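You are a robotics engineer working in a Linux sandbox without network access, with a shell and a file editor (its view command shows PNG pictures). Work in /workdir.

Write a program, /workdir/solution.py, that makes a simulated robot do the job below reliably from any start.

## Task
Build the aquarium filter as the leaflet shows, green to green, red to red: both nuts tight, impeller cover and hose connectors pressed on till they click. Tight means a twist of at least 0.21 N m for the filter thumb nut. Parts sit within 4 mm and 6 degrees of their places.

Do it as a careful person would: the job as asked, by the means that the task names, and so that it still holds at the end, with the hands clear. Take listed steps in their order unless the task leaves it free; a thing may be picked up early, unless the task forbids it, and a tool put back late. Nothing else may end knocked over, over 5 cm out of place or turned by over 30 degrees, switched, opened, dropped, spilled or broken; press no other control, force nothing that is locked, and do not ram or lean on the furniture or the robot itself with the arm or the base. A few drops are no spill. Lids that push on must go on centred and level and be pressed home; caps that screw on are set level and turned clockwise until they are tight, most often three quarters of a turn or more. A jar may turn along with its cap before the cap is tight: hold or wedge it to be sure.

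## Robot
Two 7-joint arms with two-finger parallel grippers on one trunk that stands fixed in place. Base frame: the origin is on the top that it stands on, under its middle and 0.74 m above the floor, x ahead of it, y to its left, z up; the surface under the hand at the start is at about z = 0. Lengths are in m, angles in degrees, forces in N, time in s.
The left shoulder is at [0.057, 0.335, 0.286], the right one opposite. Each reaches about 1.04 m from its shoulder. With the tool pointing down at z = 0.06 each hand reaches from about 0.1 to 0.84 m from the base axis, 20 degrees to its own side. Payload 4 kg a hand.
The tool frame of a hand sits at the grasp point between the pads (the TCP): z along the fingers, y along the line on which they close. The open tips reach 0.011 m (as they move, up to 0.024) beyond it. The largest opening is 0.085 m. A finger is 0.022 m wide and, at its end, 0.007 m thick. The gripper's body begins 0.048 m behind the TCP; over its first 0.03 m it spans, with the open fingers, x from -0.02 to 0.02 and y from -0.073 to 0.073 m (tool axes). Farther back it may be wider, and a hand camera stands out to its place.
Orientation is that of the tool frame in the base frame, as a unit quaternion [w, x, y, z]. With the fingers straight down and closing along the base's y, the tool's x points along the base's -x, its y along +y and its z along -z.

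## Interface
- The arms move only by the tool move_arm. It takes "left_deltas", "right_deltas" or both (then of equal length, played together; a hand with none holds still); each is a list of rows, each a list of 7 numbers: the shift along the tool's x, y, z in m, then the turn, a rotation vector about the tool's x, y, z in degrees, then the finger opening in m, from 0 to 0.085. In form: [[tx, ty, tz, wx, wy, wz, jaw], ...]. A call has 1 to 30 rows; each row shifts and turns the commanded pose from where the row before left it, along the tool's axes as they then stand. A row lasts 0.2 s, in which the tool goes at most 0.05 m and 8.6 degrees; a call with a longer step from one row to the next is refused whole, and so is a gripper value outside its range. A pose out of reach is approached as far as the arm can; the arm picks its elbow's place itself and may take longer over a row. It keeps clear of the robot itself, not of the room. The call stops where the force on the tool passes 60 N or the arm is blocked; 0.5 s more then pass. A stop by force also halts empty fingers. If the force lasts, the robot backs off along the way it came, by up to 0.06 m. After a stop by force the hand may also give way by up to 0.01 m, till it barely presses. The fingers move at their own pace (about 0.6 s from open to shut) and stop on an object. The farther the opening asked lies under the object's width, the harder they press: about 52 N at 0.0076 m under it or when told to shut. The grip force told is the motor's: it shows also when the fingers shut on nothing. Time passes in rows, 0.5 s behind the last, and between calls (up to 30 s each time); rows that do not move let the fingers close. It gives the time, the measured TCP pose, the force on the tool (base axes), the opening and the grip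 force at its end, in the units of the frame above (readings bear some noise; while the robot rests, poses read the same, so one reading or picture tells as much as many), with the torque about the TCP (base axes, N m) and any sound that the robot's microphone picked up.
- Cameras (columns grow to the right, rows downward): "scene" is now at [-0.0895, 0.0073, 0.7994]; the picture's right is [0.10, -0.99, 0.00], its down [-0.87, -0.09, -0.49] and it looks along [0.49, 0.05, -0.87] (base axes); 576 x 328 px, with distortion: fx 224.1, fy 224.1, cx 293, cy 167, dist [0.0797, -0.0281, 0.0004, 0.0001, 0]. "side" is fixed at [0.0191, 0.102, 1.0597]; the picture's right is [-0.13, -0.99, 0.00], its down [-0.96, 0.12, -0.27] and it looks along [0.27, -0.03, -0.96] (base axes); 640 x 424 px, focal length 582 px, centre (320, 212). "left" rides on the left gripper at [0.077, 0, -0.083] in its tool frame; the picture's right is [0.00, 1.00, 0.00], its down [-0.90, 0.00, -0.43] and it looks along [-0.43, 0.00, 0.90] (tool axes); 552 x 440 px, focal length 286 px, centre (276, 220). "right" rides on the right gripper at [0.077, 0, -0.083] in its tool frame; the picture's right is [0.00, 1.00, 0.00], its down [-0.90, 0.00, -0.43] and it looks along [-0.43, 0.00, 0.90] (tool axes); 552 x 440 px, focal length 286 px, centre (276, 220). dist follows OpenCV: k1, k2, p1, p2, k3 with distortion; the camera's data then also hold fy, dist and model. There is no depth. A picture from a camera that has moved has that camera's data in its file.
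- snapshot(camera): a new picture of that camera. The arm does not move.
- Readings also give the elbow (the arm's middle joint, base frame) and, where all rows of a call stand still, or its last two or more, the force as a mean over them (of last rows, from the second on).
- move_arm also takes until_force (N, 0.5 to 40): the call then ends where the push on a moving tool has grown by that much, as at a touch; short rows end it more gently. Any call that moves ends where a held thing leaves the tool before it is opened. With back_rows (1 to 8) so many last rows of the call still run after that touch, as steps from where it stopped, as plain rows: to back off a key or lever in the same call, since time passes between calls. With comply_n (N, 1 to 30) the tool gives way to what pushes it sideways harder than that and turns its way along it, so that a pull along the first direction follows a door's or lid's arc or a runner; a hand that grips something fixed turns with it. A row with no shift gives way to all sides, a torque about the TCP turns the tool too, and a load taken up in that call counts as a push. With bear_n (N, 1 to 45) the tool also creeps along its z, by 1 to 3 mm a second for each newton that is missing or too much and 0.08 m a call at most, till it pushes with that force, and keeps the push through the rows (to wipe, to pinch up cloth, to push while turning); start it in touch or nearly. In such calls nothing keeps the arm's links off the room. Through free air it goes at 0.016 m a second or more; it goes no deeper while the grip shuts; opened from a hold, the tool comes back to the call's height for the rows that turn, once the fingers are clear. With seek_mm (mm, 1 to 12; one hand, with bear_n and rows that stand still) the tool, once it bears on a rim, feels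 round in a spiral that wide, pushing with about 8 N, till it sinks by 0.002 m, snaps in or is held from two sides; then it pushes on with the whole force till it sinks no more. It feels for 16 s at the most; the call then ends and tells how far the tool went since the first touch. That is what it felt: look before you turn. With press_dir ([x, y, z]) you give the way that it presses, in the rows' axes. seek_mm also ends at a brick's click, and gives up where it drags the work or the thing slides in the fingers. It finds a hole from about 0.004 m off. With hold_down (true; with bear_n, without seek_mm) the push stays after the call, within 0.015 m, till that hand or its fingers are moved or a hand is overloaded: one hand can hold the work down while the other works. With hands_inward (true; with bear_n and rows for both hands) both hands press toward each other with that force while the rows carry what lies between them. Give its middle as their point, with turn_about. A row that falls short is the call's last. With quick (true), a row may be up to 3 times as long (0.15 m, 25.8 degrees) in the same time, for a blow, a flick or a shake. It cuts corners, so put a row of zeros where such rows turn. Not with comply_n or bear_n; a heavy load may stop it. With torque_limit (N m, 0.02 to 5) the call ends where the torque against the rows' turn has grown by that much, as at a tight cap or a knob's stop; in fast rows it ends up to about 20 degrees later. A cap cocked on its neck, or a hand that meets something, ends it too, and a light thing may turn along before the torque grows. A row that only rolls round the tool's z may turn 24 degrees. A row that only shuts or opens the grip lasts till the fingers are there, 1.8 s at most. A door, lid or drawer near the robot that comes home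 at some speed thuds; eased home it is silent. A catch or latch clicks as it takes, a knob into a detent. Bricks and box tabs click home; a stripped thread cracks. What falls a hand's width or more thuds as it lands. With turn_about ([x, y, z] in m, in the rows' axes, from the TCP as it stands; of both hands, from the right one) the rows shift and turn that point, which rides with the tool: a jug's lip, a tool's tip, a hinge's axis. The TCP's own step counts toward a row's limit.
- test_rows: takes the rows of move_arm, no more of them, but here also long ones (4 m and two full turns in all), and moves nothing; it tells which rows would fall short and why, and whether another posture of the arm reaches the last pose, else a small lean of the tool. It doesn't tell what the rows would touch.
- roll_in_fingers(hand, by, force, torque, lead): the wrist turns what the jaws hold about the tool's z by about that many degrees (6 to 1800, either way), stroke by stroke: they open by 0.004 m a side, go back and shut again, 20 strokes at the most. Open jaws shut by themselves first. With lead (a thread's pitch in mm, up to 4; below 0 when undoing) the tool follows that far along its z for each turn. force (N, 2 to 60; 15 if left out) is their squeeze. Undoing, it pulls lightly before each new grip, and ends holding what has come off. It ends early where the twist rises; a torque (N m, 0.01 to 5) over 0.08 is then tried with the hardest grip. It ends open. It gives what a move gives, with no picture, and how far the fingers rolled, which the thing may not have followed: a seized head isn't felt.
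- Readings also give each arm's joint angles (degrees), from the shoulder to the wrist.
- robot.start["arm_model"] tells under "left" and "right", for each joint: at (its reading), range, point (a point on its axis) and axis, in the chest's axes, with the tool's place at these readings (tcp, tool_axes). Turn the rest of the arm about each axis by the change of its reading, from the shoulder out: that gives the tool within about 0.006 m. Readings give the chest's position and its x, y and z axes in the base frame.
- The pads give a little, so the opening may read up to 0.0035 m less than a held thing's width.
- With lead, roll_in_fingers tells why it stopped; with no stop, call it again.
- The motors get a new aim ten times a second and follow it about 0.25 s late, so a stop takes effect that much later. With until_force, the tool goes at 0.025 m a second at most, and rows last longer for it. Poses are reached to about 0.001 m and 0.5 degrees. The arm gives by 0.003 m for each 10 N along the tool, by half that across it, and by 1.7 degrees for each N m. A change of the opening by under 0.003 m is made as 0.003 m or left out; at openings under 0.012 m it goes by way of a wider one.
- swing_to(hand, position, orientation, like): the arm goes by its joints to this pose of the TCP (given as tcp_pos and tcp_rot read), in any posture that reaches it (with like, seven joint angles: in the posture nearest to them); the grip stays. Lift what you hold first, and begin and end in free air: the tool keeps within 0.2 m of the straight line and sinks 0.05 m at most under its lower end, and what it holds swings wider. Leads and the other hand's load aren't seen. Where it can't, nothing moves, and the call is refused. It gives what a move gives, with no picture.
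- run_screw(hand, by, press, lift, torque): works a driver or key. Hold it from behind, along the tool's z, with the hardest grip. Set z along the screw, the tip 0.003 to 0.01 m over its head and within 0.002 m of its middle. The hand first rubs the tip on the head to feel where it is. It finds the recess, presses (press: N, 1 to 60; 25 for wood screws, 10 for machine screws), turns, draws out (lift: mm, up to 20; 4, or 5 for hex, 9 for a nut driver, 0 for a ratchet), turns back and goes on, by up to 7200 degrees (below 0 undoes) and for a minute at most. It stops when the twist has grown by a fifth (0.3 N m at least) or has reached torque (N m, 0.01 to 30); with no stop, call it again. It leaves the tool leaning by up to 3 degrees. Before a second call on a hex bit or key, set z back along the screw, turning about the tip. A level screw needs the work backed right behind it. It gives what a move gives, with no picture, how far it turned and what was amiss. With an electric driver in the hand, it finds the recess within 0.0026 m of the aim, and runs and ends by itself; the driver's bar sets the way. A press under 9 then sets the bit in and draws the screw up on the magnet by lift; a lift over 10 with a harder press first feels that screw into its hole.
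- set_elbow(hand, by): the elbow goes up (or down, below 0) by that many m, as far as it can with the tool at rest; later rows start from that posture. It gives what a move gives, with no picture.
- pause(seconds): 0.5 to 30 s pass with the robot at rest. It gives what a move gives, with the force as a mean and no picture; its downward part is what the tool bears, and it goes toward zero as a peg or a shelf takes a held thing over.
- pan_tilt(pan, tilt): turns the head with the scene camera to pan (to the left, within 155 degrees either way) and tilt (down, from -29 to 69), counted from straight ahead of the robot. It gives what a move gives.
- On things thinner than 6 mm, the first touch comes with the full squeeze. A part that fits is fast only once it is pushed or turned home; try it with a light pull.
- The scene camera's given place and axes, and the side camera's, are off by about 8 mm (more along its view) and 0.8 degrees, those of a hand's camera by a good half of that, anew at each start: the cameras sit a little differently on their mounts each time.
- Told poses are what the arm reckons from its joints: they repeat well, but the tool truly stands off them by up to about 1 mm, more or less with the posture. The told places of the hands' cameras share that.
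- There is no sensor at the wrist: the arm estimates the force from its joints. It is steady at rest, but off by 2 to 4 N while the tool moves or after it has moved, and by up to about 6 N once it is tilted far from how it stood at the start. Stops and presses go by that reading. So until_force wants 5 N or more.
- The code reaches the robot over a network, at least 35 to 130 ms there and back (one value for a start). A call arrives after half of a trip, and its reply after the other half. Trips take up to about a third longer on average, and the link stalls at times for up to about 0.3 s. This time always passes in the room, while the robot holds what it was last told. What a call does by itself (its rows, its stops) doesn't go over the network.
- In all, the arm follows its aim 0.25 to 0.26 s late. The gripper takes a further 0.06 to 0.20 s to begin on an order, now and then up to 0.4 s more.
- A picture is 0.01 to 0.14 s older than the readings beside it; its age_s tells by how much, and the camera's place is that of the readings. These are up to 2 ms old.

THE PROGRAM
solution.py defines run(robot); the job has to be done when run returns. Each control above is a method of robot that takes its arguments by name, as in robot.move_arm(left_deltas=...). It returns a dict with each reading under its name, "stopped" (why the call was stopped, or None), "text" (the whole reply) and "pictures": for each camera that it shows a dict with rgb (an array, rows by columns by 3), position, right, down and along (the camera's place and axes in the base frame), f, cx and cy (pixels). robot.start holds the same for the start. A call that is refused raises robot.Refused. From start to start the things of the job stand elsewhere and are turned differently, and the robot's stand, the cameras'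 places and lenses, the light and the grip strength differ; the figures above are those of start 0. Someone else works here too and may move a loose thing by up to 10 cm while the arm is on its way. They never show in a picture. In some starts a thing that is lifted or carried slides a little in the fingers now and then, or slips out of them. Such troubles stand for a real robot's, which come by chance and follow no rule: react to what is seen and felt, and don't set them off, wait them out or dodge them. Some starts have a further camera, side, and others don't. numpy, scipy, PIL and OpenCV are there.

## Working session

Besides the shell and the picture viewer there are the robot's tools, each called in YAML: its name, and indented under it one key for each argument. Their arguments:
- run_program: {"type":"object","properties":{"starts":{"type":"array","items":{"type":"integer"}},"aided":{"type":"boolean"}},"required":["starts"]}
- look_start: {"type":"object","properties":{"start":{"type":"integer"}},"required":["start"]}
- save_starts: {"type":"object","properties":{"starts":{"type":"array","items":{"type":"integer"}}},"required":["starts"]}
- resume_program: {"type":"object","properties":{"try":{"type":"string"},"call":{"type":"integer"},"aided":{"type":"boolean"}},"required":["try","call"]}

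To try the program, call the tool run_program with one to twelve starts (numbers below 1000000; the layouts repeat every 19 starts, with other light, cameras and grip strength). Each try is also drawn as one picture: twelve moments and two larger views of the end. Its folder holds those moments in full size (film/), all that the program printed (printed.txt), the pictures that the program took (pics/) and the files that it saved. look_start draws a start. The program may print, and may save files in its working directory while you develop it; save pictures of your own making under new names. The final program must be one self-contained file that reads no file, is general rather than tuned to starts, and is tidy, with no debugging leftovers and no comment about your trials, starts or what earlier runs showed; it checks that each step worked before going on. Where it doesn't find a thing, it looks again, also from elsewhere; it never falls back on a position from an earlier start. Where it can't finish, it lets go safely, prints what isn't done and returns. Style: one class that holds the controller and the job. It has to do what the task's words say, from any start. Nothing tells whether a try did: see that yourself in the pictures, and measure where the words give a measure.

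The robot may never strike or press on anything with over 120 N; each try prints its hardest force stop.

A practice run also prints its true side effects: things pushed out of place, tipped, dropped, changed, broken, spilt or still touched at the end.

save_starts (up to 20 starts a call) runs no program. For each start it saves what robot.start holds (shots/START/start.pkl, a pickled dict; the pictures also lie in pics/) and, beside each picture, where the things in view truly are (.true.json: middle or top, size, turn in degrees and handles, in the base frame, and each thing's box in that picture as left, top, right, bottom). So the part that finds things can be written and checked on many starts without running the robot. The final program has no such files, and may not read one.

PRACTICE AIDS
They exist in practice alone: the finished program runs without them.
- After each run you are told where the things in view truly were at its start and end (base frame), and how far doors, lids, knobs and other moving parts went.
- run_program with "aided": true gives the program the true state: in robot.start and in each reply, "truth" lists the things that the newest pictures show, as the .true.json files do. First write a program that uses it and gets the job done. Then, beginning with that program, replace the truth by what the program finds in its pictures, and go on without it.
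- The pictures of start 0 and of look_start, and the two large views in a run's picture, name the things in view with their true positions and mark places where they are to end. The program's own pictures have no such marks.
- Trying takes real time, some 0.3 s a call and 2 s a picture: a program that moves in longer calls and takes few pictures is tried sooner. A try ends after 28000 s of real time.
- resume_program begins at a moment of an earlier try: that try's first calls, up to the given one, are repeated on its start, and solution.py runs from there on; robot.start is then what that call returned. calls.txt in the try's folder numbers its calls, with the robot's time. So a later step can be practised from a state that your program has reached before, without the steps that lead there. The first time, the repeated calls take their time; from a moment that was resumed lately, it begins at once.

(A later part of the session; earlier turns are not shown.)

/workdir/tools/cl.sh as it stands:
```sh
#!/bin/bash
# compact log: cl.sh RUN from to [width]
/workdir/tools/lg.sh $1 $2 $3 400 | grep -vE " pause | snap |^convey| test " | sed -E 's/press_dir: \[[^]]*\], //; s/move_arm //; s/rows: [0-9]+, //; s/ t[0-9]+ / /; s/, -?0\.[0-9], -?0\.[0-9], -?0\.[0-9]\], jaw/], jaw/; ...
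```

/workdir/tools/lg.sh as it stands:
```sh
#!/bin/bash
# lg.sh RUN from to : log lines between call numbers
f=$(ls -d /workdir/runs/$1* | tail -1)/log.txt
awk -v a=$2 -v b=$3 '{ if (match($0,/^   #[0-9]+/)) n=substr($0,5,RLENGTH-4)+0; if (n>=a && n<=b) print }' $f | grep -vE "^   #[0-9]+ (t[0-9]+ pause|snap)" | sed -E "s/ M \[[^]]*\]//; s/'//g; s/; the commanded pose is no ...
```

```bash
cd /workdir && for r in 161 162 173 179 182 159; do echo $r; grep -E "roll_in|SETBACK.*nut" runs/031_start$r/log.txt | cut -c1-260; done
```

```text
161
   #485 t1076 roll_in_fingers l {'by': 1800, 'force': 15, 'torque': 0.3, 'lead': 2.0} -> [319.3, -228.4, 141.2] F [2.2, -1.8, 0.0] M [0.23, 0.16, 0.01] gap 40.3 0N  fingers rolled: 970.0 | strokes: 6 {'fingers rolled': 970.0, 'strokes': 6}
   #487 t1095 roll_in_fingers l {'by': 1800, 'force': 15, 'torque': 0.3, 'lead': 2.0} -> [317.3, -225.0, 139.5] F [-0.2, -1.6, 0.4] M [0.36, -0.04, -0.02] gap 0.0 46N STOP fingers rolled: 0.0 | strokes: 0 | stopped: the grip shut on nothing {'fingers rolled': 
SETBACK #489 the nut does not run down
   #544 t1285 roll_in_fingers r {'by': 1800, 'force': 15, 'torque': 0.3, 'lead': 2.0} -> [317.4, -257.1, 135.2] F [-1.2, 0.2, -0.4] M [-0.02, -0.29, 0.07] gap 40.3 0N  fingers rolled: 970.0 | strokes: 6 {'fingers rolled': 970.0, 'strokes': 6}
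   #546 t1311 roll_in_fingers r {'by': 1800, 'force': 15, 'torque': 0.3, 'lead': 2.0} -> [316.8, -257.4, 135.5] F [-0.7, 1.3, 0.1] M [-0.07, -0.1, -0.05] gap 41.6 0N STOP fingers rolled: 97.0 | strokes: 3 | stopped: the twist at the wrist rose to the torque as
   #601 t1463 roll_in_fingers r {'by': 1800, 'force': 15, 'torque': 0.3, 'lead': 2.0} -> [283.2, -40.7, 141.4] F [-1.7, -0.2, -1.7] M [0.09, -0.31, 0.06] gap 41.6 0N  fingers rolled: 900.0 | strokes: 6 {'fingers rolled': 900.0, 'strokes': 6}
   #603 t1534 roll_in_fingers r {'by': 1800, 'force': 15, 'torque': 0.3, 'lead': 2.0} -> [281.3, -39.9, 136.5] F [-3.7, 0.2, 0.4] M [-0.1, -0.55, 0.07] gap 41.6 0N  fingers rolled: 900.0 | strokes: 6 {'fingers rolled': 900.0, 'strokes': 6}
   #605 t1580 roll_in_fingers r {'by': 1800, 'force': 15, 'torque': 0.3, 'lead': 2.0} -> [281.4, -40.5, 136.1] F [-2.4, 2.2, 0.1] M [-0.37, -0.48, 0.07] gap 41.6 0N STOP fingers rolled: 372.0 | strokes: 5 | stopped: the twist at the wrist rose to the torque as
162
   #371 t720 roll_in_fingers l {'by': 1800, 'force': 15, 'torque': 0.3, 'lead': 2.0} -> [226.9, -197.4, 141.6] F [-1.4, -1.0, 0.4] M [0.21, -0.29, -0.03] gap 40.3 0N  fingers rolled: 990.0 | strokes: 6 {'fingers rolled': 990.0, 'strokes': 6}
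   #373 t739 roll_in_fingers l {'by': 1800, 'force': 15, 'torque': 0.3, 'lead': 2.0} -> [228.8, -194.6, 140.6] F [0.1, 2.5, -1.4] M [-0.13, -0.21, 0.0] gap 0.0 30N STOP fingers rolled: 0.0 | strokes: 0 | stopped: the grip shut on nothing {'fingers rolled': 0.0
SETBACK #376 the nut does not run down
SETBACK #415 the nut does not come up
   #449 t978 roll_in_fingers l {'by': 1800, 'force': 15, 'torque': 0.3, 'lead': 2.0} -> [219.6, -225.0, 134.2] F [-1.4, 1.3, 1.2] M [-0.04, -0.25, 0.09] gap 41.6 0N  fingers rolled: 840.0 | strokes: 6 {'fingers rolled': 840.0, 'strokes': 6}
   #451 t1011 roll_in_fingers l {'by': 1800, 'force': 15, 'torque': 0.3, 'lead': 2.0} -> [220.0, -224.9, 132.9] F [-2.3, 0.9, 0.9] M [0.01, -0.32, 0.03] gap 40.3 0N STOP fingers rolled: 261.0 | strokes: 4 | stopped: the twist at the wrist rose to the torque as
   #487 t1138 roll_in_fingers l {'by': 1800, 'force': 15, 'torque': 0.3, 'lead': 2.0} -> [222.6, -4.7, 141.6] F [-1.8, 1.9, -0.8] M [-0.2, -0.22, 0.12] gap 41.6 0N  fingers rolled: 1010.0 | strokes: 6 {'fingers rolled': 1010.0, 'strokes': 6}
   #489 t1212 roll_in_fingers l {'by': 1800, 'force': 15, 'torque': 0.3, 'lead': 2.0} -> [222.4, -4.4, 135.8] F [-1.8, 3.2, 0.5] M [-0.39, -0.31, 0.1] gap 41.2 0N  fingers rolled: 880.0 | strokes: 6 {'fingers rolled': 880.0, 'strokes': 6}
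   #491 t1252 roll_in_fingers l {'by': 1800, 'force': 15, 'torque': 0.3, 'lead': 2.0} -> [222.7, -4.0, 133.5] F [-1.3, 0.2, 0.5] M [-0.06, -0.22, -0.01] gap 41.2 0N STOP fingers rolled: 276.0 | strokes: 4 | stopped: the twist at the wrist rose to the torque as
173
   #445 t881 roll_in_fingers r {'by': 1800, 'force': 15, 'torque': 0.3, 'lead': 2.0} -> [108.3, -589.0, 139.1] F [1.2, 0.3, -1.1] M [-0.19, -0.09, 0.05] gap 40.3 0N  fingers rolled: 1030.0 | strokes: 6 {'fingers rolled': 1030.0, 'strokes': 6}
   #447 t954 roll_in_fingers r {'by': 1800, 'force': 15, 'torque': 0.3, 'lead': 2.0} -> [109.3, -588.4, 136.1] F [-0.1, 0.6, 0.3] M [-0.16, -0.32, -0.09] gap 41.6 0N  fingers rolled: 880.0 | strokes: 6 {'fingers rolled': 880.0, 'strokes': 6}
   #449 t993 roll_in_fingers r {'by': 1800, 'force': 15, 'torque': 0.3, 'lead': 2.0} -> [108.6, -588.0, 135.4] F [0.7, 2.4, 0.1] M [-0.19, 0.03, 0.13] gap 40.3 0N STOP fingers rolled: 250.0 | strokes: 4 | stopped: the twist at the wrist rose to the torque aske
   #480 t1102 roll_in_fingers r {'by': 1800, 'force': 15, 'torque': 0.3, 'lead': 2.0} -> [10.7, -784.8, 140.4] F [0.3, 1.2, -1.0] M [-0.11, -0.03, -0.03] gap 41.6 0N  fingers rolled: 1000.0 | strokes: 6 {'fingers rolled': 1000.0, 'strokes': 6}
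   #482 t1120 roll_in_fingers r {'by': 1800, 'force': 15, 'torque': 0.3, 'lead': 2.0} -> [12.7, -781.7, 138.7] F [-0.1, 1.3, 1.4] M [-0.17, -0.14, 0.2] gap 0.0 48N STOP fingers rolled: 0.0 | strokes: 0 | stopped: the grip shut on nothing {'fingers rolled': 0.0
SETBACK #485 the nut does not run down
   #527 t1310 roll_in_fingers r {'by': 1800, 'force': 15, 'torque': 0.3, 'lead': 2.0} -> [-19.8, -788.8, 135.0] F [1.7, 1.3, 0.7] M [-0.28, 0.29, 0.06] gap 41.6 0N  fingers rolled: 940.0 | strokes: 6 {'fingers rolled': 940.0, 'strokes': 6}
   #529 t1333 roll_in_fingers r {'by': 1800, 'force': 15, 'torque': 0.3, 'lead': 2.0} -> [-20.1, -788.7, 129.8] F [-0.1, 0.2, -0.5] M [-0.03, -0.04, 0.05] gap 39.9 0N STOP fingers rolled: 11.0 | strokes: 2 | stopped: the twist at the wrist rose to the torque a
179
   #411 t795 roll_in_fingers l {'by': 1800, 'force': 15, 'torque': 0.3, 'lead': 2.0} -> [198.8, -244.6, 141.0] F [-0.6, -1.7, -0.2] M [0.28, -0.16, 0.06] gap 40.7 0N  fingers rolled: 980.0 | strokes: 6 {'fingers rolled': 980.0, 'strokes': 6}
   #413 t815 roll_in_fingers l {'by': 1800, 'force': 15, 'torque': 0.3, 'lead': 2.0} -> [200.2, -243.6, 140.2] F [1.7, -0.4, -0.6] M [0.09, 0.27, -0.02] gap 0.0 35N STOP fingers rolled: 0.0 | strokes: 0 | stopped: the grip shut on nothing {'fingers rolled': 0.
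SETBACK #415 the nut does not run down
   #533 t1010 roll_in_fingers l {'by': 1800, 'force': 15, 'torque': 0.3, 'lead': 2.0} -> [180.9, -264.7, 137.5] F [1.3, -0.3, -0.5] M [-0.02, 0.14, 0.08] gap 41.4 0N  fingers rolled: 660.0 | strokes: 8 {'fingers rolled': 660.0, 'strokes': 8}
   #535 t1059 roll_in_fingers l {'by': 1800, 'force': 15, 'torque': 0.3, 'lead': 2.0} -> [181.1, -264.3, 134.5] F [0.8, -0.7, 0.1] M [-0.05, 0.03, 0.16] gap 41.1 0N STOP fingers rolled: 359.0 | strokes: 6 | stopped: the twist at the wrist rose to the torque as
   #571 t1172 roll_in_fingers l {'by': 1800, 'force': 15, 'torque': 0.3, 'lead': 2.0} -> [236.3, -51.6, 138.7] F [-0.1, -0.3, -0.7] M [-0.13, -0.02, 0.12] gap 40.7 0N  fingers rolled: 990.0 | strokes: 6 {'fingers rolled': 990.0, 'strokes': 6}
   #573 t1234 roll_in_fingers l {'by': 1800, 'force': 15, 'torque': 0.3, 'lead': 2.0} -> [230.6, -54.3, 129.4] F [0.5, -0.2, -0.2] M [0.03, 0.0, 0.11] gap 41.1 0N  fingers rolled: 700.0 | strokes: 5 {'fingers rolled': 700.0, 'strokes': 5}
   #618 t1401 roll_in_fingers l {'by': 1800, 'force': 15, 'torque': 0.3, 'lead': 2.0} -> [228.8, -54.0, 133.2] F [0.1, -0.7, 0.6] M [0.2, -0.16, -0.01] gap 41.1 0N STOP fingers rolled: 482.0 | strokes: 5 | stopped: the twist at the wrist rose to the torque ask
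182
   #513 t1123 roll_in_fingers l {'by': 1800, 'force': 15, 'torque': 0.3, 'lead': 2.0} -> [220.4, -155.9, 143.0] F [-0.5, -2.6, 0.1] M [0.64, -0.27, -0.06] gap 41.7 0N  fingers rolled: 990.0 | strokes: 6 {'fingers rolled': 990.0, 'strokes': 6}
   #515 t1142 roll_in_fingers l {'by': 1800, 'force': 15, 'torque': 0.3, 'lead': 2.0} -> [222.7, -153.5, 142.1] F [1.5, -2.5, -0.4] M [0.48, 0.06, 0.15] gap 0.0 28N STOP fingers rolled: 0.0 | strokes: 0 | stopped: the grip shut on nothing {'fingers rolled': 0.
SETBACK #517 the nut does not run down
   #559 t1334 roll_in_fingers l {'by': 1800, 'force': 15, 'torque': 0.3, 'lead': 2.0} -> [202.2, -172.3, 134.4] F [1.7, -4.2, -0.1] M [0.64, 0.08, -0.02] gap 40.8 0N  fingers rolled: 920.0 | strokes: 6 {'fingers rolled': 920.0, 'strokes': 6}
   #561 t1373 roll_in_fingers l {'by': 1800, 'force': 15, 'torque': 0.3, 'lead': 2.0} -> [201.8, -172.8, 130.2] F [0.2, -1.0, -0.6] M [0.21, -0.03, -0.06] gap 41.1 0N STOP fingers rolled: 198.0 | strokes: 4 | stopped: the twist at the wrist rose to the torque 
   #592 t1482 roll_in_fingers l {'by': 1800, 'force': 15, 'torque': 0.3, 'lead': 2.0} -> [246.4, 43.1, 138.1] F [0.4, -4.5, 1.3] M [0.72, 0.02, 0.01] gap 40.8 0N  fingers rolled: 1000.0 | strokes: 6 {'fingers rolled': 1000.0, 'strokes': 6}
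   #594 t1556 roll_in_fingers l {'by': 1800, 'force': 15, 'torque': 0.3, 'lead': 2.0} -> [246.2, 43.5, 135.4] F [-0.1, -3.2, 0.1] M [0.47, -0.03, 0.01] gap 41.1 0N  fingers rolled: 880.0 | strokes: 6 {'fingers rolled': 880.0, 'strokes': 6}
   #596 t1597 roll_in_fingers l {'by': 1800, 'force': 15, 'torque': 0.3, 'lead': 2.0} -> [245.4, 43.9, 133.6] F [1.8, -1.9, 0.2] M [0.39, 0.1, 0.0] gap 41.7 0N STOP fingers rolled: 276.0 | strokes: 4 | stopped: the twist at the wrist rose to the torque asked f
159
   #352 t736 roll_in_fingers r {'by': 1800, 'force': 15, 'torque': 0.3, 'lead': 2.0} -> [283.7, -148.0, 139.5] F [-0.4, -0.2, 1.5] M [0.17, -0.47, -0.04] gap 41.5 0N  fingers rolled: 930.0 | strokes: 6 {'fingers rolled': 930.0, 'strokes': 6}
   #354 t810 roll_in_fingers r {'by': 1800, 'force': 15, 'torque': 0.3, 'lead': 2.0} -> [283.8, -148.2, 138.4] F [-0.1, 0.1, 0.6] M [-0.13, -0.23, -0.16] gap 41.1 0N  fingers rolled: 880.0 | strokes: 6 {'fingers rolled': 880.0, 'strokes': 6}
   #356 t860 roll_in_fingers r {'by': 1800, 'force': 15, 'torque': 0.3, 'lead': 2.0} -> [283.4, -148.3, 136.1] F [0.0, 0.3, 0.2] M [0.03, -0.12, -0.13] gap 41.5 0N STOP fingers rolled: 353.0 | strokes: 5 | stopped: the twist at the wrist rose to the torque ask
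   #389 t985 roll_in_fingers l {'by': 1800, 'force': 15, 'torque': 0.3, 'lead': 2.0} -> [279.6, 71.5, 138.9] F [-0.4, -1.9, -1.4] M [0.27, -0.16, 0.09] gap 40.8 0N  fingers rolled: 1010.0 | strokes: 6 {'fingers rolled': 1010.0, 'strokes': 6}
   #391 t1058 roll_in_fingers l {'by': 1800, 'force': 15, 'torque': 0.3, 'lead': 2.0} -> [279.4, 72.5, 136.0] F [0.5, -1.5, -1.4] M [0.19, -0.02, 0.19] gap 40.8 0N  fingers rolled: 880.0 | strokes: 6 {'fingers rolled': 880.0, 'strokes': 6}
   #393 t1098 roll_in_fingers l {'by': 1800, 'force': 15, 'torque': 0.3, 'lead': 2.0} -> [279.5, 73.0, 135.0] F [-0.9, -1.3, -0.6] M [0.14, 0.04, 0.0] gap 41.5 0N STOP fingers rolled: 276.0 | strokes: 4 | stopped: the twist at the wrist rose to the torque aske
```

```bash
cd /workdir && tools/cl.sh 031_start161 476 490 190; echo; tools/cl.sh 031_start179 404 414 190; grep -h -A1 -E "roll_in" runs/030*/log.txt | grep -oE "roll_in_fingers . .*\] F" | sed -E 's/\{.*\}//' | awk '{printf "%s%s", $2" "$4$5$6, (NR%6?" | ":"\n")}'
```

```text
load nut score 0.58 fill 0.99 n 70 tries 1 change (-0.35 -0.01 0.18 | 0.00 1.32 -0.00) ERR -0.2 0.5 0.5 tilt 2/1
track case score 0.70 fill 0.97 n 470 (-0.05 0.34 -0.04 | 0.02 0.04 0.01) [299.1 -120.9 -0.0 yaw -79.5 tilt 0.2] ERR 0.0 0.3 -0.0 tilt 0/0 
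#478 l {u12 [0.5 0.1 25.9 0.0 -1.3 -0.0] jaw: 23.0} -> [319.4 -228.5 157.4] F [0.6 0.6 1.1] gap 27.5 22N   
load nut score 0.58 fill 0.99 n 70 tries 1 change (0.15 0.01 -0.19 | 0.03 -0.51 -0.00) ERR 0.0 0.5 0.5 tilt 1/1
track case score 0.65 fill 0.95 n 387 (-0.02 -0.17 -0.11 | 0.02 0.02 0.10) [298.9 -120.9 -0.1 yaw -79.4 tilt 0.2] ERR -0.2 0.3 -0.1 tilt 0/0 
#481 l {[-0.1 0.0 4.2] jaw: 23.0} -> [319.3 -228.4 152.6] F [1.8 -1.5 1.7] gap 27.5 23N   
at (-0.29 -0.17 19.05 | -0.14 -0.05 -0.03)
#482 l {u6 [0.1 -0.0 12.0] jaw: 23.0} -> [319.0 -228.8 141.0] F [-1.4 -2.0 0.7] gap 27.5 22N   
at (0.14 0.13 7.45 | -0.15 -0.17 -0.03)
#483 l {[0.0 0.0 0.0] jaw: 35.0} -> [319.0 -228.8 141.1] F [-1.3 -2.2 0.8] gap 34.9 0N   
at (0.14 0.13 7.55 | -0.15 -0.17 -0.03)
#484 l {[-0.1 0.1 -2.3] jaw: 35.0} -> [319.0 -228.7 143.2] F [0.2 -2.1 0.5] gap 34.9 0N   
#485 roll_in_fingers l {by: 1800 force: 15 torque: 0.3 lead: 2.0} -> [319.3 -228.4 141.2] F [2.2 -1.8 0.0] gap 40.3 0N  fingers rolled: 970.0 | strokes: 6 {fingers rolled: 970.0 strokes: 6}
#486 l {[-0.3 -0.2 1.8 -0.1 0.2 110.0] jaw: 40.3} -> [319.9 -228.1 139.5] F [-0.9 -1.3 -0.1] gap 40.3 0N  left hand out of reach approached as far as the arm can: row 6 (row 6: joint 7 at it
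TRUTH #487 filter case now [0.301 -0.142 0.06] -82.0 0 was [0.299 -0.121 0.06]
TRUTH #487 filter impeller now [0.311 -0.212 0.054] -22.0 0 was [0.312 -0.19 0.054]
TRUTH #487 filter grid now [0.293 -0.09 0.051] 98.0 0 was [0.289 -0.069 0.051]
TRUTH #487 filter grid now [0.301 -0.143 0.051] -82.0 0 was [0.293 -0.09 0.051]
TRUTH #487 black filter foam now [0.289 -0.064 0.051] -83.0 0 was [0.284 -0.044 0.051]
TRUTH #487 blue filter foam now [0.297 -0.115 0.051] 98.0 0 was [0.295 -0.094 0.051]
TRUTH #487 carbon cartridge now [0.303 -0.167 0.051] -82.0 0 was [0.303 -0.145 0.051]
TRUTH #487 filter lid now [0.299 -0.141 0.098] -82.0 0 was [0.298 -0.12 0.098]
TRUTH #487 impeller cover now [0.31 -0.212 0.077] 58.0 0 was [0.312 -0.19 0.077]
#487 roll_in_fingers l {by: 1800 force: 15 torque: 0.3 lead: 2.0} -> [317.3 -225.0 139.5] F [-0.2 -1.6 0.4] gap 0.0 46N STOP fingers rolled: 0.0 | strokes: 0 | stopped: the grip shut on noth
#488 l {[3.2 1.1 0.1 -0.1 -1.1 -107.6] jaw: 0.0} -> [317.8 -225.3 139.7] F [-0.9 8.0 3.9] gap 0.0 46N   
TRUTH #489 filter case now [0.3 -0.148 0.06] -81.0 0 was [0.301 -0.142 0.06]
TRUTH #489 filter impeller now [0.311 -0.218 0.054] -20.0 0 was [0.311 -0.212 0.054]
TRUTH #489 filter grid now [0.291 -0.097 0.051] 99.0 0 was [0.301 -0.143 0.051]
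TRUTH #489 filter grid now [0.3 -0.15 0.051] -81.0 0 was [0.291 -0.097 0.051]
TRUTH #489 black filter foam now [0.286 -0.071 0.051] -81.0 0 was [0.289 -0.064 0.051]
TRUTH #489 blue filter foam now [0.295 -0.122 0.051] 99.0 0 was [0.297 -0.115 0.051]
TRUTH #489 carbon cartridge now [0.303 -0.173 0.051] -81.0 0 was [0.303 -0.167 0.051]
TRUTH #489 filter lid now [0.298 -0.148 0.098] -81.0 0 was [0.299 -0.141 0.098]
TRUTH #489 impeller cover now [0.311 -0.218 0.077] 60.0 0 was [0.31 -0.212 0.077]
#489 l {[0.0 0.0 0.0] jaw: 23.0} -> [318.3 -224.2 140.9] F [0.6 3.4 5.0] gap 23.0 0N   
SETBACK #489 the nut does not run down
TRUTH #491 filter thumb nut now [0.318 -0.257 0.117] -106.0 0 was [0.344 -0.298 0.009]

#404 l {u12 [0.7 0.0 26.1] jaw: 23.0} -> [199.4 -244.9 155.6] F [0.6 -1.8 0.7] gap 26.6 17N   
load nut score 0.60 fill 0.99 n 66 tries 1 change (-0.03 0.04 0.06 | 0.02 0.14 -0.00) ERR 0.0 0.4 0.5 tilt 0/1
track case score 0.71 fill 0.91 n 272 (-0.23 -0.18 -0.48 | -0.00 0.00 0.03) [211.1 -135.8 -0.4 yaw -96.4 tilt 0.3] ERR 0.2 0.5 -0.4 tilt 0/0 
#407 l {[-0.1 -0.3 3.9] jaw: 23.0} -> [199.5 -244.4 152.5] F [1.6 -2.1 0.6] gap 26.6 17N   
at (-0.14 -0.13 19.15 | 0.08 -0.04 0.06)
#408 l {u6 [0.2 -0.1 12.2] jaw: 23.0} -> [199.1 -244.8 140.5] F [1.1 -1.7 1.4] gap 26.6 17N   
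at (0.20 0.25 7.15 | 0.08 -0.04 0.06)
#409 l {[0.0 0.0 0.0] jaw: 35.0} -> [199.1 -244.8 140.5] F [0.9 -1.2 0.6] gap 35.2 0N   
at (0.20 0.25 7.15 | 0.08 -0.04 0.06)
#410 l {[-0.2 -0.0 -2.5] jaw: 35.0} -> [199.2 -244.4 142.7] F [0.8 -1.1 0.0] gap 35.2 0N   
#411 roll_in_fingers l {by: 1800 force: 15 torque: 0.3 lead: 2.0} -> [198.8 -244.6 141.0] F [-0.6 -1.7 -0.2] gap 40.7 0N  fingers rolled: 980.0 | strokes: 6 {fingers rolled: 980.0 strokes: 6
#412 l {[0.2 0.2 1.6 -0.3 -0.8 99.8] jaw: 40.7} -> [199.0 -244.3 139.7] F [0.8 0.1 -0.5] gap 40.7 0N  left hand out of reach approached as far as the arm can: row 5 (row 5: joint 7 at its en
TRUTH #413 filter case now [0.21 -0.157 0.06] -103.0 0 was [0.211 -0.136 0.06]
TRUTH #413 filter impeller now [0.195 -0.226 0.054] 77.0 0 was [0.203 -0.206 0.054]
TRUTH #413 filter grid now [0.222 -0.105 0.051] -103.0 0 was [0.217 -0.083 0.051]
TRUTH #413 filter grid now [0.21 -0.158 0.051] -103.0 0 was [0.222 -0.105 0.051]
TRUTH #413 black filter foam now [0.229 -0.081 0.051] -104.0 0 was [0.221 -0.056 0.051]
TRUTH #413 blue filter foam now [0.216 -0.132 0.051] -102.0 0 was [0.216 -0.109 0.051]
TRUTH #413 carbon cartridge now [0.205 -0.18 0.051] -104.0 0 was [0.209 -0.16 0.051]
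TRUTH #413 filter lid now [0.21 -0.156 0.098] -104.0 0 was [0.212 -0.135 0.098]
TRUTH #413 impeller cover now [0.194 -0.225 0.077] -12.0 0 was [0.203 -0.206 0.077]
#413 roll_in_fingers l {by: 1800 force: 15 torque: 0.3 lead: 2.0} -> [200.2 -243.6 140.2] F [1.7 -0.4 -0.6] gap 0.0 35N STOP fingers rolled: 0.0 | strokes: 0 | stopped: the grip shut on noth
#414 l {[0.3 1.2 0.8 -0.2 -1.0 -106.8] jaw: 0.0} -> [202.0 -241.9 138.8] F [4.8 6.2 1.4] gap 0.0 34N   
l [310.9,-40.2,138.3] | l [310.8,-39.5,135.9] | l [310.7,-40.0,135.7] | l [308.8,181.6,138.3] | l [309.1,180.5,135.3] | l [309.1,181.7,135.2]
l [292.0,-44.2,136.8] | l [292.9,-44.6,134.4] | l [292.0,-44.8,133.9] | r [289.8,175.2,139.3] | r [289.5,175.4,137.5] | r [290.0,175.1,135.8]
r [109.6,-587.7,139.4] | r [110.3,-587.5,138.0] | r [109.8,-587.3,137.6] | r [10.5,-784.6,139.4] | r [10.0,-784.9,138.1] | r [9.8,-784.6,138.2]
l [318.8,12.6,140.2] | l [318.7,12.3,138.5] | l [318.8,12.9,137.8] | r [122.2,110.7,140.6] | r [122.3,111.5,139.1] | r [122.1,110.6,137.6]
r [269.7,-212.6,140.0] | r [270.2,-212.3,137.0] | r [269.6,-212.8,135.3] | l [271.8,6.6,137.4] | l [271.4,6.5,135.6] | l [272.1,6.7,135.5]
l [206.9,-139.0,142.7] | l [206.7,-139.9,143.9] | l [205.5,-139.7,146.8] | l [206.3,-139.6,135.2] | l [178.4,78.5,139.2] | l [182.2,79.2,139.2]
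l [182.0,79.5,139.9] | l [195.6,-242.3,139.6] | l [195.8,-243.4,137.1] | l [195.6,-242.5,137.4] | l [219.2,-23.5,139.1] | l [219.8,-23.4,137.9]
l [219.5,-23.2,137.6] | l [219.9,-156.3,138.2] | l [220.2,-156.5,137.4] | l [220.8,-155.3,135.5] | l [231.7,64.5,138.9] | l [233.1,65.3,137.3]
l [233.9,64.7,136.5] | r [310.3,62.7,139.7] | r [310.7,62.8,136.6] | r [310.5,63.0,135.3] | l [106.3,-18.3,138.0] | l [106.6,-18.9,135.9]
l [106.7,-18.2,134.6] | r [319.7,-358.7,139.5] | r [320.3,-358.8,138.5] | r [319.3,-358.6,137.9] | r [278.2,-141.7,138.6] | r [276.7,-142.2,137.9]
r [276.7,-142.5,137.1] | l [259.4,-169.3,138.6] | l [259.7,-169.5,138.2] | l [258.9,-170.1,136.5] | l [192.9,39.9,138.7] | l [193.8,41.1,136.4]
l [193.1,40.6,135.2] | r [352.3,42.5,137.8] | r [351.7,42.4,136.3] | r [351.8,42.5,136.0] | l [132.2,56.5,140.5] | l [132.4,57.7,138.8]
l [132.2,58.4,137.6] | 
```

```bash
cd /workdir && cat tools/pr2.py | head -30; cd tools; python3 pr2.py 031 'red|green' 2>&1 | cut -c1-200 | head -60
```

```text
import re,sys,glob,numpy as np
# compact press table: lateral values as (radial, tangential) w.r.t. the arm base
def show(run,which):
    L=open(glob.glob('/workdir/runs/%s*/log.txt'%run)[0]).read().split('\n')
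    i=[k for k,l in enumerate(L) if l.startswith('===== '+which)][0]
    j=min([k for k,l in enumerate(L) if k>i and l.startswith(('=====','END'))])
    L=L[i:j]; b=[k for k,l in enumerate(L) if 'bear_n' in l]
    last=max(k for k,l in enumerate(L[:b[-1]]) if l.startswith('load'))
    if len(sys.argv)>3 and sys.argv[3]=='first': last=max(k for k,l in enumerate(L[:b[0]]) if l.startswith('load'))
    e=lambda l:np.array([float(x) for x in re.search(r'ERR (\S+) (\S+) (\S+)',l).groups()])
    rel=e(L[last+1])-e(L[last]); p0=None; print('##',run,which,end=' ')
    for l in L[last:]:
        m=re.search(r'#(\d+) t\d+ move_arm (\w) (\{.*\}) -> (\[.*?\]) F (\[.*?\]) M (\[.*?\]) gap (\S+) (\S+)',l)
        if l.startswith('SETBACK'): print(l); break
        if not m: continue
        a,p,F,M=[eval(m.group(k)) for k in (3,4,5,6)]; p=np.array(p)
        r=p[:2]-[60,330 if m.group(2)=='l' else -330]; d=np.linalg.norm(r); r/=d; R=np.array([r,[-r[1],r[0]]])
        if p0 is None: p0=p; print(m.group(2),'reach %.0f'%d,'true-believed',(R@rel[:2]).round(1),round(rel[2],1),'grip',m.group(8))
        print('  %s %-5s d %5.1f %5.1f %5.1f F %5.1f %5.1f %5.1f M %5.2f %5.2f g%s %s'%(m.group(1),'b%d'%a['bear_n']+'s'*('seek_mm' in a) if 'bear_n' in a else 'u%d'%a['until_force'] if 'until_force' in a else '',*R@(p-p0)[:2],(p-p0)[2],*R@F[:2],F[2],*R@M[:2],m.group(7),'SNAP' if 'heard' in l else 'STOP' if 'STOP' in l else ''))
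        if a['jaw']>20: break
for run in sys.argv[1].split(','): show(run,sys.argv[2])
Traceback (most recent call last):
  File "/workdir/tools/pr2.py", line 21, in <module>
    for run in sys.argv[1].split(','): show(run,sys.argv[2])
                                       ~~~~^^^^^^^^^^^^^^^^^
  File "/workdir/tools/pr2.py", line 5, in show
    i=[k for k,l in enumerate(L) if l.startswith('===== '+which)][0]
      ~~~~~~~~~~~~~~~~~~~~~~~~~~~~~~~~~~~~~~~~~~~~~~~~~~~~~~~~~~~^^^
IndexError: list index out of range
```

```bash
cd /workdir && for a in "167 411 413" "170 391 393" "175 466 468"; do set -- $a; tools/cl.sh 031_start$1 $2 $3 170 | grep -v "^at" | head -3; done; echo; tools/cl.sh 031_start166 266 278 220; grep -n "force on the tool\|passed" runs/031_start166/log.txt | head -3 | cut -c1-250
```

```text
#411 l {[-0.2 0.1 -30.0] jaw: 48.5} -> [258.6 87.9 165.5] F [1.0 -0.2 0.2] gap 49.0 0N   
#412 l {[-0.2 0.1 -30.0] jaw: 85.0} -> [258.5 87.7 175.3] F [0.2 1.9 -0.1] gap 85.3 0N  left hand out of reach approached as far as the arm can: row 1 (row 1: joint 6 7 a
#413 l {[1.1 1.6 -19.8] jaw: 85.0} -> [257.3 87.8 184.9] F [0.7 1.5 0.7] gap 85.3 0N  left hand out of reach approached as far as the arm can: row 1 (row 1: joint 6 7 at 
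#391 l {[-0.4 0.1 -30.0] jaw: 47.3} -> [292.7 -138.0 166.2] F [1.0 -0.9 -3.4] gap 47.7 0N   
#392 l {[-0.4 0.1 -30.0] jaw: 85.0} -> [291.0 -137.9 185.8] F [2.7 -0.6 -3.2] gap 85.3 0N  left hand out of reach approached as far as the arm can: row 1 (row 1: joint 6 
#393 l {[0.3 2.0 -10.4] jaw: 85.0} -> [291.1 -136.6 190.7] F [1.4 -1.7 -2.7] gap 85.3 0N  left hand out of reach approached as far as the arm can: row 1 (row 1: joint 6 7
#466 roll_in_fingers l {by: 1800 force: 15 torque: 0.3 lead: 2.0} -> [269.0 6.9 131.1] F [-0.1 1.6 1.1] gap 40.4 0N  fingers rolled: 880.0 | strokes: 6 {fingers rolled: 8
#467 l {[3.9 2.7 -4.3 0.4 -0.8 71.2] jaw: 40.4} -> [268.6 6.9 132.6] F [0.8 1.0 -0.7] gap 40.4 0N  left hand out of reach approached as far as the arm can: row 4 (row 4: 
#468 l {[4.8 2.2 -2.8 0.5 -0.5 51.1] jaw: 40.4} -> [267.3 7.5 132.4] F [1.9 1.7 0.2] gap 40.4 0N  left hand out of reach approached as far as the arm can: row 1 (row 1: j

track blue foam score 0.74 fill 0.99 n 123 (-1.03 0.76 0.05 | -0.01 0.01 -0.15) [147.7 154.4 -0.2 yaw -172.5 tilt 0.0] ERR 0.7 -0.6 -0.4 tilt 0/0 
#268 r {u12 [1.0 0.8 45.0] jaw: 85.0} -> [147.6 154.1 104.2] F [0.9 0.6 1.3] gap 85.1 0N   
track blue foam score 0.76 fill 0.99 n 140 (0.36 -0.28 0.04 | -0.01 0.03 -0.09) [147.3 154.6 -0.3 yaw -172.6 tilt 0.0] ERR 0.3 -0.4 -0.5 tilt 0/0 
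#271 r {[-0.4 -0.3 3.0] jaw: 85.0} -> [147.3 154.6 100.7] F [0.4 0.9 2.3] gap 85.1 0N   
#272 r {u8 [-0.0 0.0 22.0] jaw: 85.0} -> [147.2 154.4 78.8] F [-0.4 0.5 1.6] gap 85.1 0N   
#273 r {[0.0 0.0 0.0] jaw: 58.7} -> [147.2 155.0 81.8] F [0.1 1.2 5.2] gap 58.1 21N   
#274 r {u15 [0.1 -0.1 -30.0] jaw: 58.7} -> [147.2 154.5 109.8] F [-0.3 0.9 1.0] gap 57.7 0N STOP the force on the tool passed its limit at 60 N (the readings are from after the stop) 
SETBACK #274 the blue foam does not come up
#276 r {[0.4 -0.5 -89.8] jaw: 58.7} -> [147.2 155.1 201.1] F [-0.9 1.2 0.4] gap 57.7 0N   
#277 r {[0.0 0.0 0.0] jaw: 85.0} -> [147.3 155.1 199.9] F [-0.9 1.3 0.5] gap 85.1 0N   
#278 swing_to r {position: [0.168 0.118 0.32]} -> [167.9 118.6 320.5] F [0.1 0.5 0.2] gap 85.1 0N   
198:   #156 t371 move_arm l {'until_force': 6, 'rows': 5, 'sum': [0.0, 0.0, 4.4, 0.0, 0.0, 0.0], 'jaw': 10.0} -> [278.2, -103.6, 107.5] F [0.0, 1.4, 1.5] M [-0.25, 0.06, -0.05] gap 15.5 39N STOP stopped in row 5 (left hand): the force on the tool cha
254:   #194 t425 move_arm l {'until_force': 6, 'rows': 9, 'sum': [-0.0, 0.0, 6.9, 0.0, 0.0, 0.0], 'jaw': 77.0} -> [278.1, -33.5, 89.2] F [0.3, 0.7, 1.6] M [-0.21, 0.06, -0.07] gap 79.9 17N STOP stopped in row 8 (left hand): the force on the tool chan
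302:   #225 t469 move_arm l {'until_force': 6, 'rows': 9, 'sum': [-0.0, -0.0, 6.6, 0.0, 0.0, 0.0], 'jaw': 77.0} -> [277.2, 19.5, 89.0] F [0.6, -0.4, 0.8] M [0.03, 0.01, 0.0] gap 79.9 17N STOP stopped in row 9 (left hand): the force on the tool change
```

```bash
cd /workdir/tools; python3 pr2.py 031_start179 red; python3 pr2.py 031_start182 green;  python3 pr2.py 031_start182,031_start159 red
```

```text
## 031_start179 red l reach 563 true-believed [-1.5  0.2] -2.8 grip 35N
  675       d   0.0   0.0   0.0 F   1.2   0.4   2.5 M -0.02  0.10 g15.5 
  676 u6    d   0.2  -0.0  -5.6 F   1.8  -0.2   2.1 M  0.08  0.09 g15.5 STOP
  677       d  -1.1   0.7  -1.6 F   1.8   0.2   1.4 M  0.08  0.09 g15.5 
  678 u5    d  -0.9   0.4  -2.4 F   1.8  -0.4   2.0 M  0.18  0.11 g15.5 STOP
  679       d   1.1  -0.8  -1.4 F   1.1   0.0   1.2 M  0.08  0.08 g15.5 
  680 u5    d   0.7  -0.8  -1.9 F   1.2  -0.2   1.6 M  0.09  0.08 g15.5 STOP
  681       d   0.4   0.5  -2.2 F   1.1  -0.2   0.8 M  0.08  0.06 g15.5 
  682 u5    d   0.5   0.2  -4.6 F   0.7  -0.4   1.1 M  0.12  0.08 g15.5 STOP
  683       d  -1.1   0.3  -1.5 F   1.3   0.4   0.5 M  0.23  0.10 g15.5 
  684 u5    d  -0.2  -0.4  -4.6 F   1.2   0.8   1.5 M  0.19  0.04 g15.5 STOP
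  685       d  -0.2   1.6  -1.2 F   0.9  -0.3   0.8 M  0.26  0.01 g15.5 
  686 u5    d  -0.3   1.4  -2.1 F   0.7  -0.1   1.6 M  0.22  0.01 g15.5 STOP
  687       d  -0.0  -0.6  -1.5 F   0.8   0.2   0.9 M  0.13  0.06 g15.5 
  688 u5    d   0.2  -0.1  -4.8 F   0.5   0.6   2.1 M  0.25 -0.03 g15.5 STOP
  689       d  -1.8   0.8  -1.2 F   1.3  -0.1   0.7 M  0.21 -0.06 g15.5 
  690 u5    d  -1.6   0.7  -2.2 F   1.2   0.0   1.4 M  0.16 -0.05 g15.5 STOP
  691       d   1.3  -0.2  -2.4 F  -1.0   0.7   0.8 M  0.08  0.00 g15.5 
  692 u5    d   2.2  -1.3  -2.2 F   0.3   0.4   1.4 M -0.07  0.06 g15.5 STOP
  693       d   1.6   0.6  -1.3 F   1.0  -0.4   0.5 M  0.13  0.01 g15.5 
  694 u5    d   1.5   0.6  -2.0 F   1.0  -0.4   1.2 M  0.15  0.06 g15.5 STOP
  695       d  -1.4  -1.0  -1.2 F   2.4  -0.2   0.5 M  0.18  0.25 g15.5 
  696 u5    d  -1.6  -0.7  -2.1 F   1.8  -0.3   0.5 M  0.19  0.20 g15.5 STOP
  697       d   0.3   0.9  -2.3 F   1.6  -1.5   0.6 M  0.02  0.14 g15.5 
  698 u5    d   0.3   0.3  -5.1 F   0.9  -2.7   1.2 M -0.05  0.34 g15.5 STOP
  699       d   0.1  -1.3  -0.9 F   2.0  -0.1   1.0 M -0.01  0.25 g15.5 
  700 u5    d   0.2  -1.9  -2.2 F   2.0  -0.2   2.3 M -0.01  0.28 g15.5 STOP
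  701       d   0.4   0.2  -2.9 F   1.9  -0.1   1.8 M  0.03  0.25 g15.5 
  702 b8s   d  -3.2  -0.1  -9.4 F   1.9   0.1  10.6 M  0.04  0.27 g15.2 
  703 u5    d  -3.3  -0.0  -9.4 F   5.0  -0.4  -0.2 M  0.03  0.25 g15.2 STOP
  704 u6    d  -3.4  -0.0  -9.4 F   5.1  -0.4   0.2 M -0.03  0.19 g15.2 STOP
  705 b10   d  -3.4   0.1  -9.4 F   4.9   0.5   9.0 M -0.01  0.19 g15.2 
  706 b15   d  -3.6  -0.1  -9.4 F   5.6   0.8  15.0 M  0.01  0.14 g15.2 
  707 b20   d  -3.7  -0.0  -9.5 F   4.3   1.0  20.0 M -0.00  0.16 g15.2 
  708 b25   d  -3.6  -0.1 -11.3 F   3.4   0.9  22.4 M  0.07  0.16 g15.2 
  709 b30   d  -3.5   0.1 -11.9 F   3.3   1.6  30.9 M  0.02  0.34 g15.2 SNAP
  710       d  -2.8  -0.1 -12.3 F   2.5   2.4  17.3 M  0.10  0.28 g15.2 
  711       d  -2.7   0.0 -12.3 F   1.7   1.9  10.2 M  0.09  0.34 g15.2 
  712       d  -2.5   0.1 -12.3 F   0.9   1.6   6.0 M  0.05  0.29 g15.2 
  713       d  -2.5   0.1 -12.3 F   2.0  -0.1   0.2 M -0.06  0.26 g21.8 
## 031_start182 green l reach 380 true-believed [-0.7 -0.4] -2.0 grip 39N
  777       d   0.0   0.0   0.0 F   1.6  -1.3   0.4 M  0.32  0.17 g15.3 
  778 u6    d  -0.0  -0.1  -2.1 F   3.2   0.8   1.6 M  0.01  0.48 g15.3 STOP
  779       d  -0.9   0.5   2.8 F   3.1   0.1   0.1 M  0.19  0.43 g15.3 
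  780 u5    d  -1.3   0.2  -1.9 F   0.6  -0.2   1.0 M  0.24  0.13 g15.3 STOP
  781       d   1.1  -0.8   2.4 F   0.5   0.2  -1.0 M  0.12  0.01 g15.3 
  782 u5    d   1.0  -1.2  -1.9 F   3.9   0.7   0.3 M  0.07  0.53 g15.3 STOP
  783       d   1.0   0.6   1.5 F   2.1   1.0  -0.7 M  0.02  0.23 g15.3 
  784 u5    d   1.4   0.1  -2.0 F  -0.2  -0.8   1.8 M  0.27 -0.08 g15.3 STOP
  785       d  -0.9  -0.2   2.1 F   1.3   0.2   0.9 M  0.24  0.17 g15.3 
  786 u5    d  -1.4  -0.9  -2.0 F   2.5  -1.5   0.4 M  0.38  0.41 g15.3 STOP
  787       d   0.6   0.9   2.3 F   2.5   0.9   0.0 M  0.06  0.42 g15.3 
  788 u5    d   0.3   0.2  -2.0 F   1.2  -1.6  -0.1 M  0.32  0.29 g15.3 STOP
  789       d   0.3  -1.3   2.0 F   3.2   1.8  -1.8 M -0.13  0.64 g15.3 
  790 u5    d   0.3  -1.5  -2.1 F   1.7  -0.1   1.2 M  0.15  0.33 g15.3 STOP
  791       d  -1.4   0.8   2.4 F   2.1  -0.1   0.8 M  0.18  0.29 g15.3 
  792 u5    d  -1.7   0.4  -2.1 F   3.7  -1.4   0.4 M  0.32  0.53 g15.3 STOP
  793       d   1.6  -1.1   2.0 F   2.8  -1.1   0.4 M  0.19  0.40 g15.3 
  794 u5    d   1.8  -1.1  -2.0 F   2.2  -0.3   1.3 M  0.07  0.21 g15.3 STOP
  795       d   1.7   0.4   2.1 F   4.0   1.1   0.8 M -0.10  0.42 g15.3 
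  796 u5    d   2.1   0.1  -2.0 F   3.2  -0.9   0.5 M  0.15  0.33 g15.3 STOP
  797       d  -0.7  -0.7   1.5 F   3.6  -0.1   0.5 M  0.13  0.35 g15.3 
  798 u5    d  -1.2  -1.2  -2.1 F   2.1   0.0  -0.2 M  0.13  0.16 g15.3 STOP
  799       d   1.0   2.1   2.5 F   3.1  -0.1  -0.7 M  0.14  0.16 g15.3 
  800 u5    d   0.4   1.2  -2.2 F   3.4   0.2  -1.1 M  0.04  0.25 g15.3 STOP
  801       d   0.6  -2.1   2.2 F   1.9  -0.7   0.3 M  0.16  0.12 g15.3 
  802 u5    d   0.5  -1.4  -2.0 F   1.0   0.3   0.2 M  0.00  0.01 g15.3 STOP
  803       d   0.7  -0.0   0.2 F   2.6   0.4   2.2 M  0.03  0.18 g15.3 
  804 b8s   d  -1.3   2.1  -8.4 F   4.4  -2.8   3.8 M  0.25  0.49 g15.3 
  805 u5    d  -1.3   2.0  -8.4 F   5.3  -2.1  -0.8 M  0.25  0.46 g15.3 STOP
  806 u6    d  -1.4   2.1  -8.4 F   5.2  -2.5  -0.8 M  0.32  0.46 g15.3 STOP
  807 b10   d  -1.7   1.5  -8.3 F   3.1  -0.5   9.4 M  0.04  0.35 g15.3 
  808 b15   d  -1.6   1.2  -8.4 F   1.8   0.8  14.6 M  0.11  0.49 g15.3 
  809 b20   d  -1.6   1.5  -9.7 F   1.1   0.4  20.4 M  0.19  0.68 g15.3 
  810 b25   d  -1.2   1.2 -12.3 F   2.0  -0.5  23.7 M  0.33  0.62 g15.3 SNAP
  811       d  -0.9   1.3 -12.3 F   1.9  -0.4   9.0 M  0.26  0.64 g15.3 
  812       d  -0.9   1.4 -12.3 F   1.8  -1.8   4.4 M  0.22  0.64 g15.3 
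  813       d  -1.0   1.4 -12.4 F   3.8   0.1  -1.1 M  0.21  0.55 g21.9 
## 031_start182 red r reach 259 true-believed [-0.3  0.4] -1.6 grip 37N
  709       d   0.0   0.0   0.0 F   2.4   0.0   0.7 M  0.06  0.50 g15.3 
  710 u6    d   0.3  -1.0  -3.9 F   1.5  -1.0   0.6 M  0.13  0.25 g15.3 STOP
  711       d   0.7   0.6   0.4 F   3.0  -0.3   0.2 M  0.11  0.38 g15.3 
  712 u5    d   0.3  -0.0  -6.7 F   2.3  -1.8  -0.1 M  0.29  0.31 g15.3 STOP
  713 u6    d   0.4  -0.2  -7.6 F   2.4  -1.8  -1.9 M  0.33  0.38 g15.3 STOP
  714 b10   d   0.4  -0.2  -9.1 F   3.0  -1.7  10.6 M  0.31  0.51 g15.3 
  715 b15   d   0.1  -0.3 -10.2 F   2.8  -0.9  14.0 M  0.27  0.52 g15.3 
  716 b20   d  -0.0  -0.1 -10.7 F   3.9  -2.0  20.2 M  0.02  0.58 g15.3 
  717 b25   d  -0.4  -0.2 -14.4 F   3.8  -1.0  24.9 M -0.05  0.39 g15.3 SNAP
  718       d  -0.2  -0.2 -14.4 F   2.9   0.5   5.3 M  0.11  0.35 g15.3 
  719       d  -0.2  -0.2 -14.4 F   4.6   0.6   1.7 M  0.09  0.35 g15.3 
  720       d  -1.1  -0.2 -14.4 F   3.1   0.9   1.1 M -0.22  0.57 g22.8 
## 031_start159 red r reach 324 true-believed [-0.2  0.1] 0.3 grip 44N
  471       d   0.0   0.0   0.0 F  -1.0   0.7   1.9 M -0.19 -0.07 g15.6 
  472 u6    d   0.1  -0.3  -4.8 F   0.1   0.6   1.9 M -0.10 -0.03 g15.6 STOP
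  473       d   0.7   0.8  -0.7 F  -0.1   0.7   1.2 M -0.15 -0.19 g15.6 
  474 u5    d   1.1   0.2  -4.9 F  -0.9   0.8   1.6 M -0.17 -0.17 g15.6 STOP
  475       d  -0.4  -0.8  -0.7 F  -0.1   0.3   0.3 M -0.17 -0.08 g15.6 
  476 u5    d  -0.5  -1.0  -4.7 F  -0.9  -0.5   1.2 M  0.05 -0.09 g15.6 STOP
  477       d   0.2  -1.2  -1.1 F  -1.3   0.2  -0.4 M -0.08 -0.18 g15.6 
  478 u5    d   0.6  -0.7  -6.5 F   0.5   1.5   1.2 M -0.18 -0.04 g15.6 STOP
  479       d  -0.6   0.4  -0.4 F  -1.0   0.5   1.2 M -0.09 -0.29 g15.6 
  480 u5    d   0.0   0.6  -4.4 F  -0.8   1.2   1.9 M -0.17 -0.14 g15.6 STOP
  481       d   0.6  -0.6  -0.7 F  -1.7   0.2   0.0 M -0.21 -0.31 g15.6 
  482 u5    d   0.8  -1.2  -7.1 F   0.0   0.3   1.9 M -0.38 -0.12 g15.6 STOP
  483 u6    d   0.8  -1.2  -8.2 F  -0.3  -0.1   1.6 M -0.37 -0.22 g15.6 STOP
  484 b10   d   0.5  -0.7  -9.2 F   0.9  -2.4   9.7 M -0.39 -0.18 g15.6 
  485 b15   d   0.2  -0.9  -9.7 F   1.5  -1.3  15.2 M -0.31 -0.16 g15.6 
  486 b20   d   0.2  -0.5 -11.5 F   1.6  -2.3  19.5 M -0.35 -0.21 g15.6 
  487 b25   d  -0.2  -1.0 -14.4 F   3.0  -0.4  21.7 M -0.15 -0.26 g15.6 SNAP
  488       d   0.1  -0.9 -14.9 F   3.3   0.4   6.4 M -0.22 -0.28 g15.6 
  489       d   0.1  -0.9 -14.9 F   3.0  -0.8   4.5 M -0.21 -0.33 g15.6 
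  490       d  -1.4  -0.9 -16.2 F  -0.7  -1.0   0.8 M -0.07 -0.01 g22.8 
```

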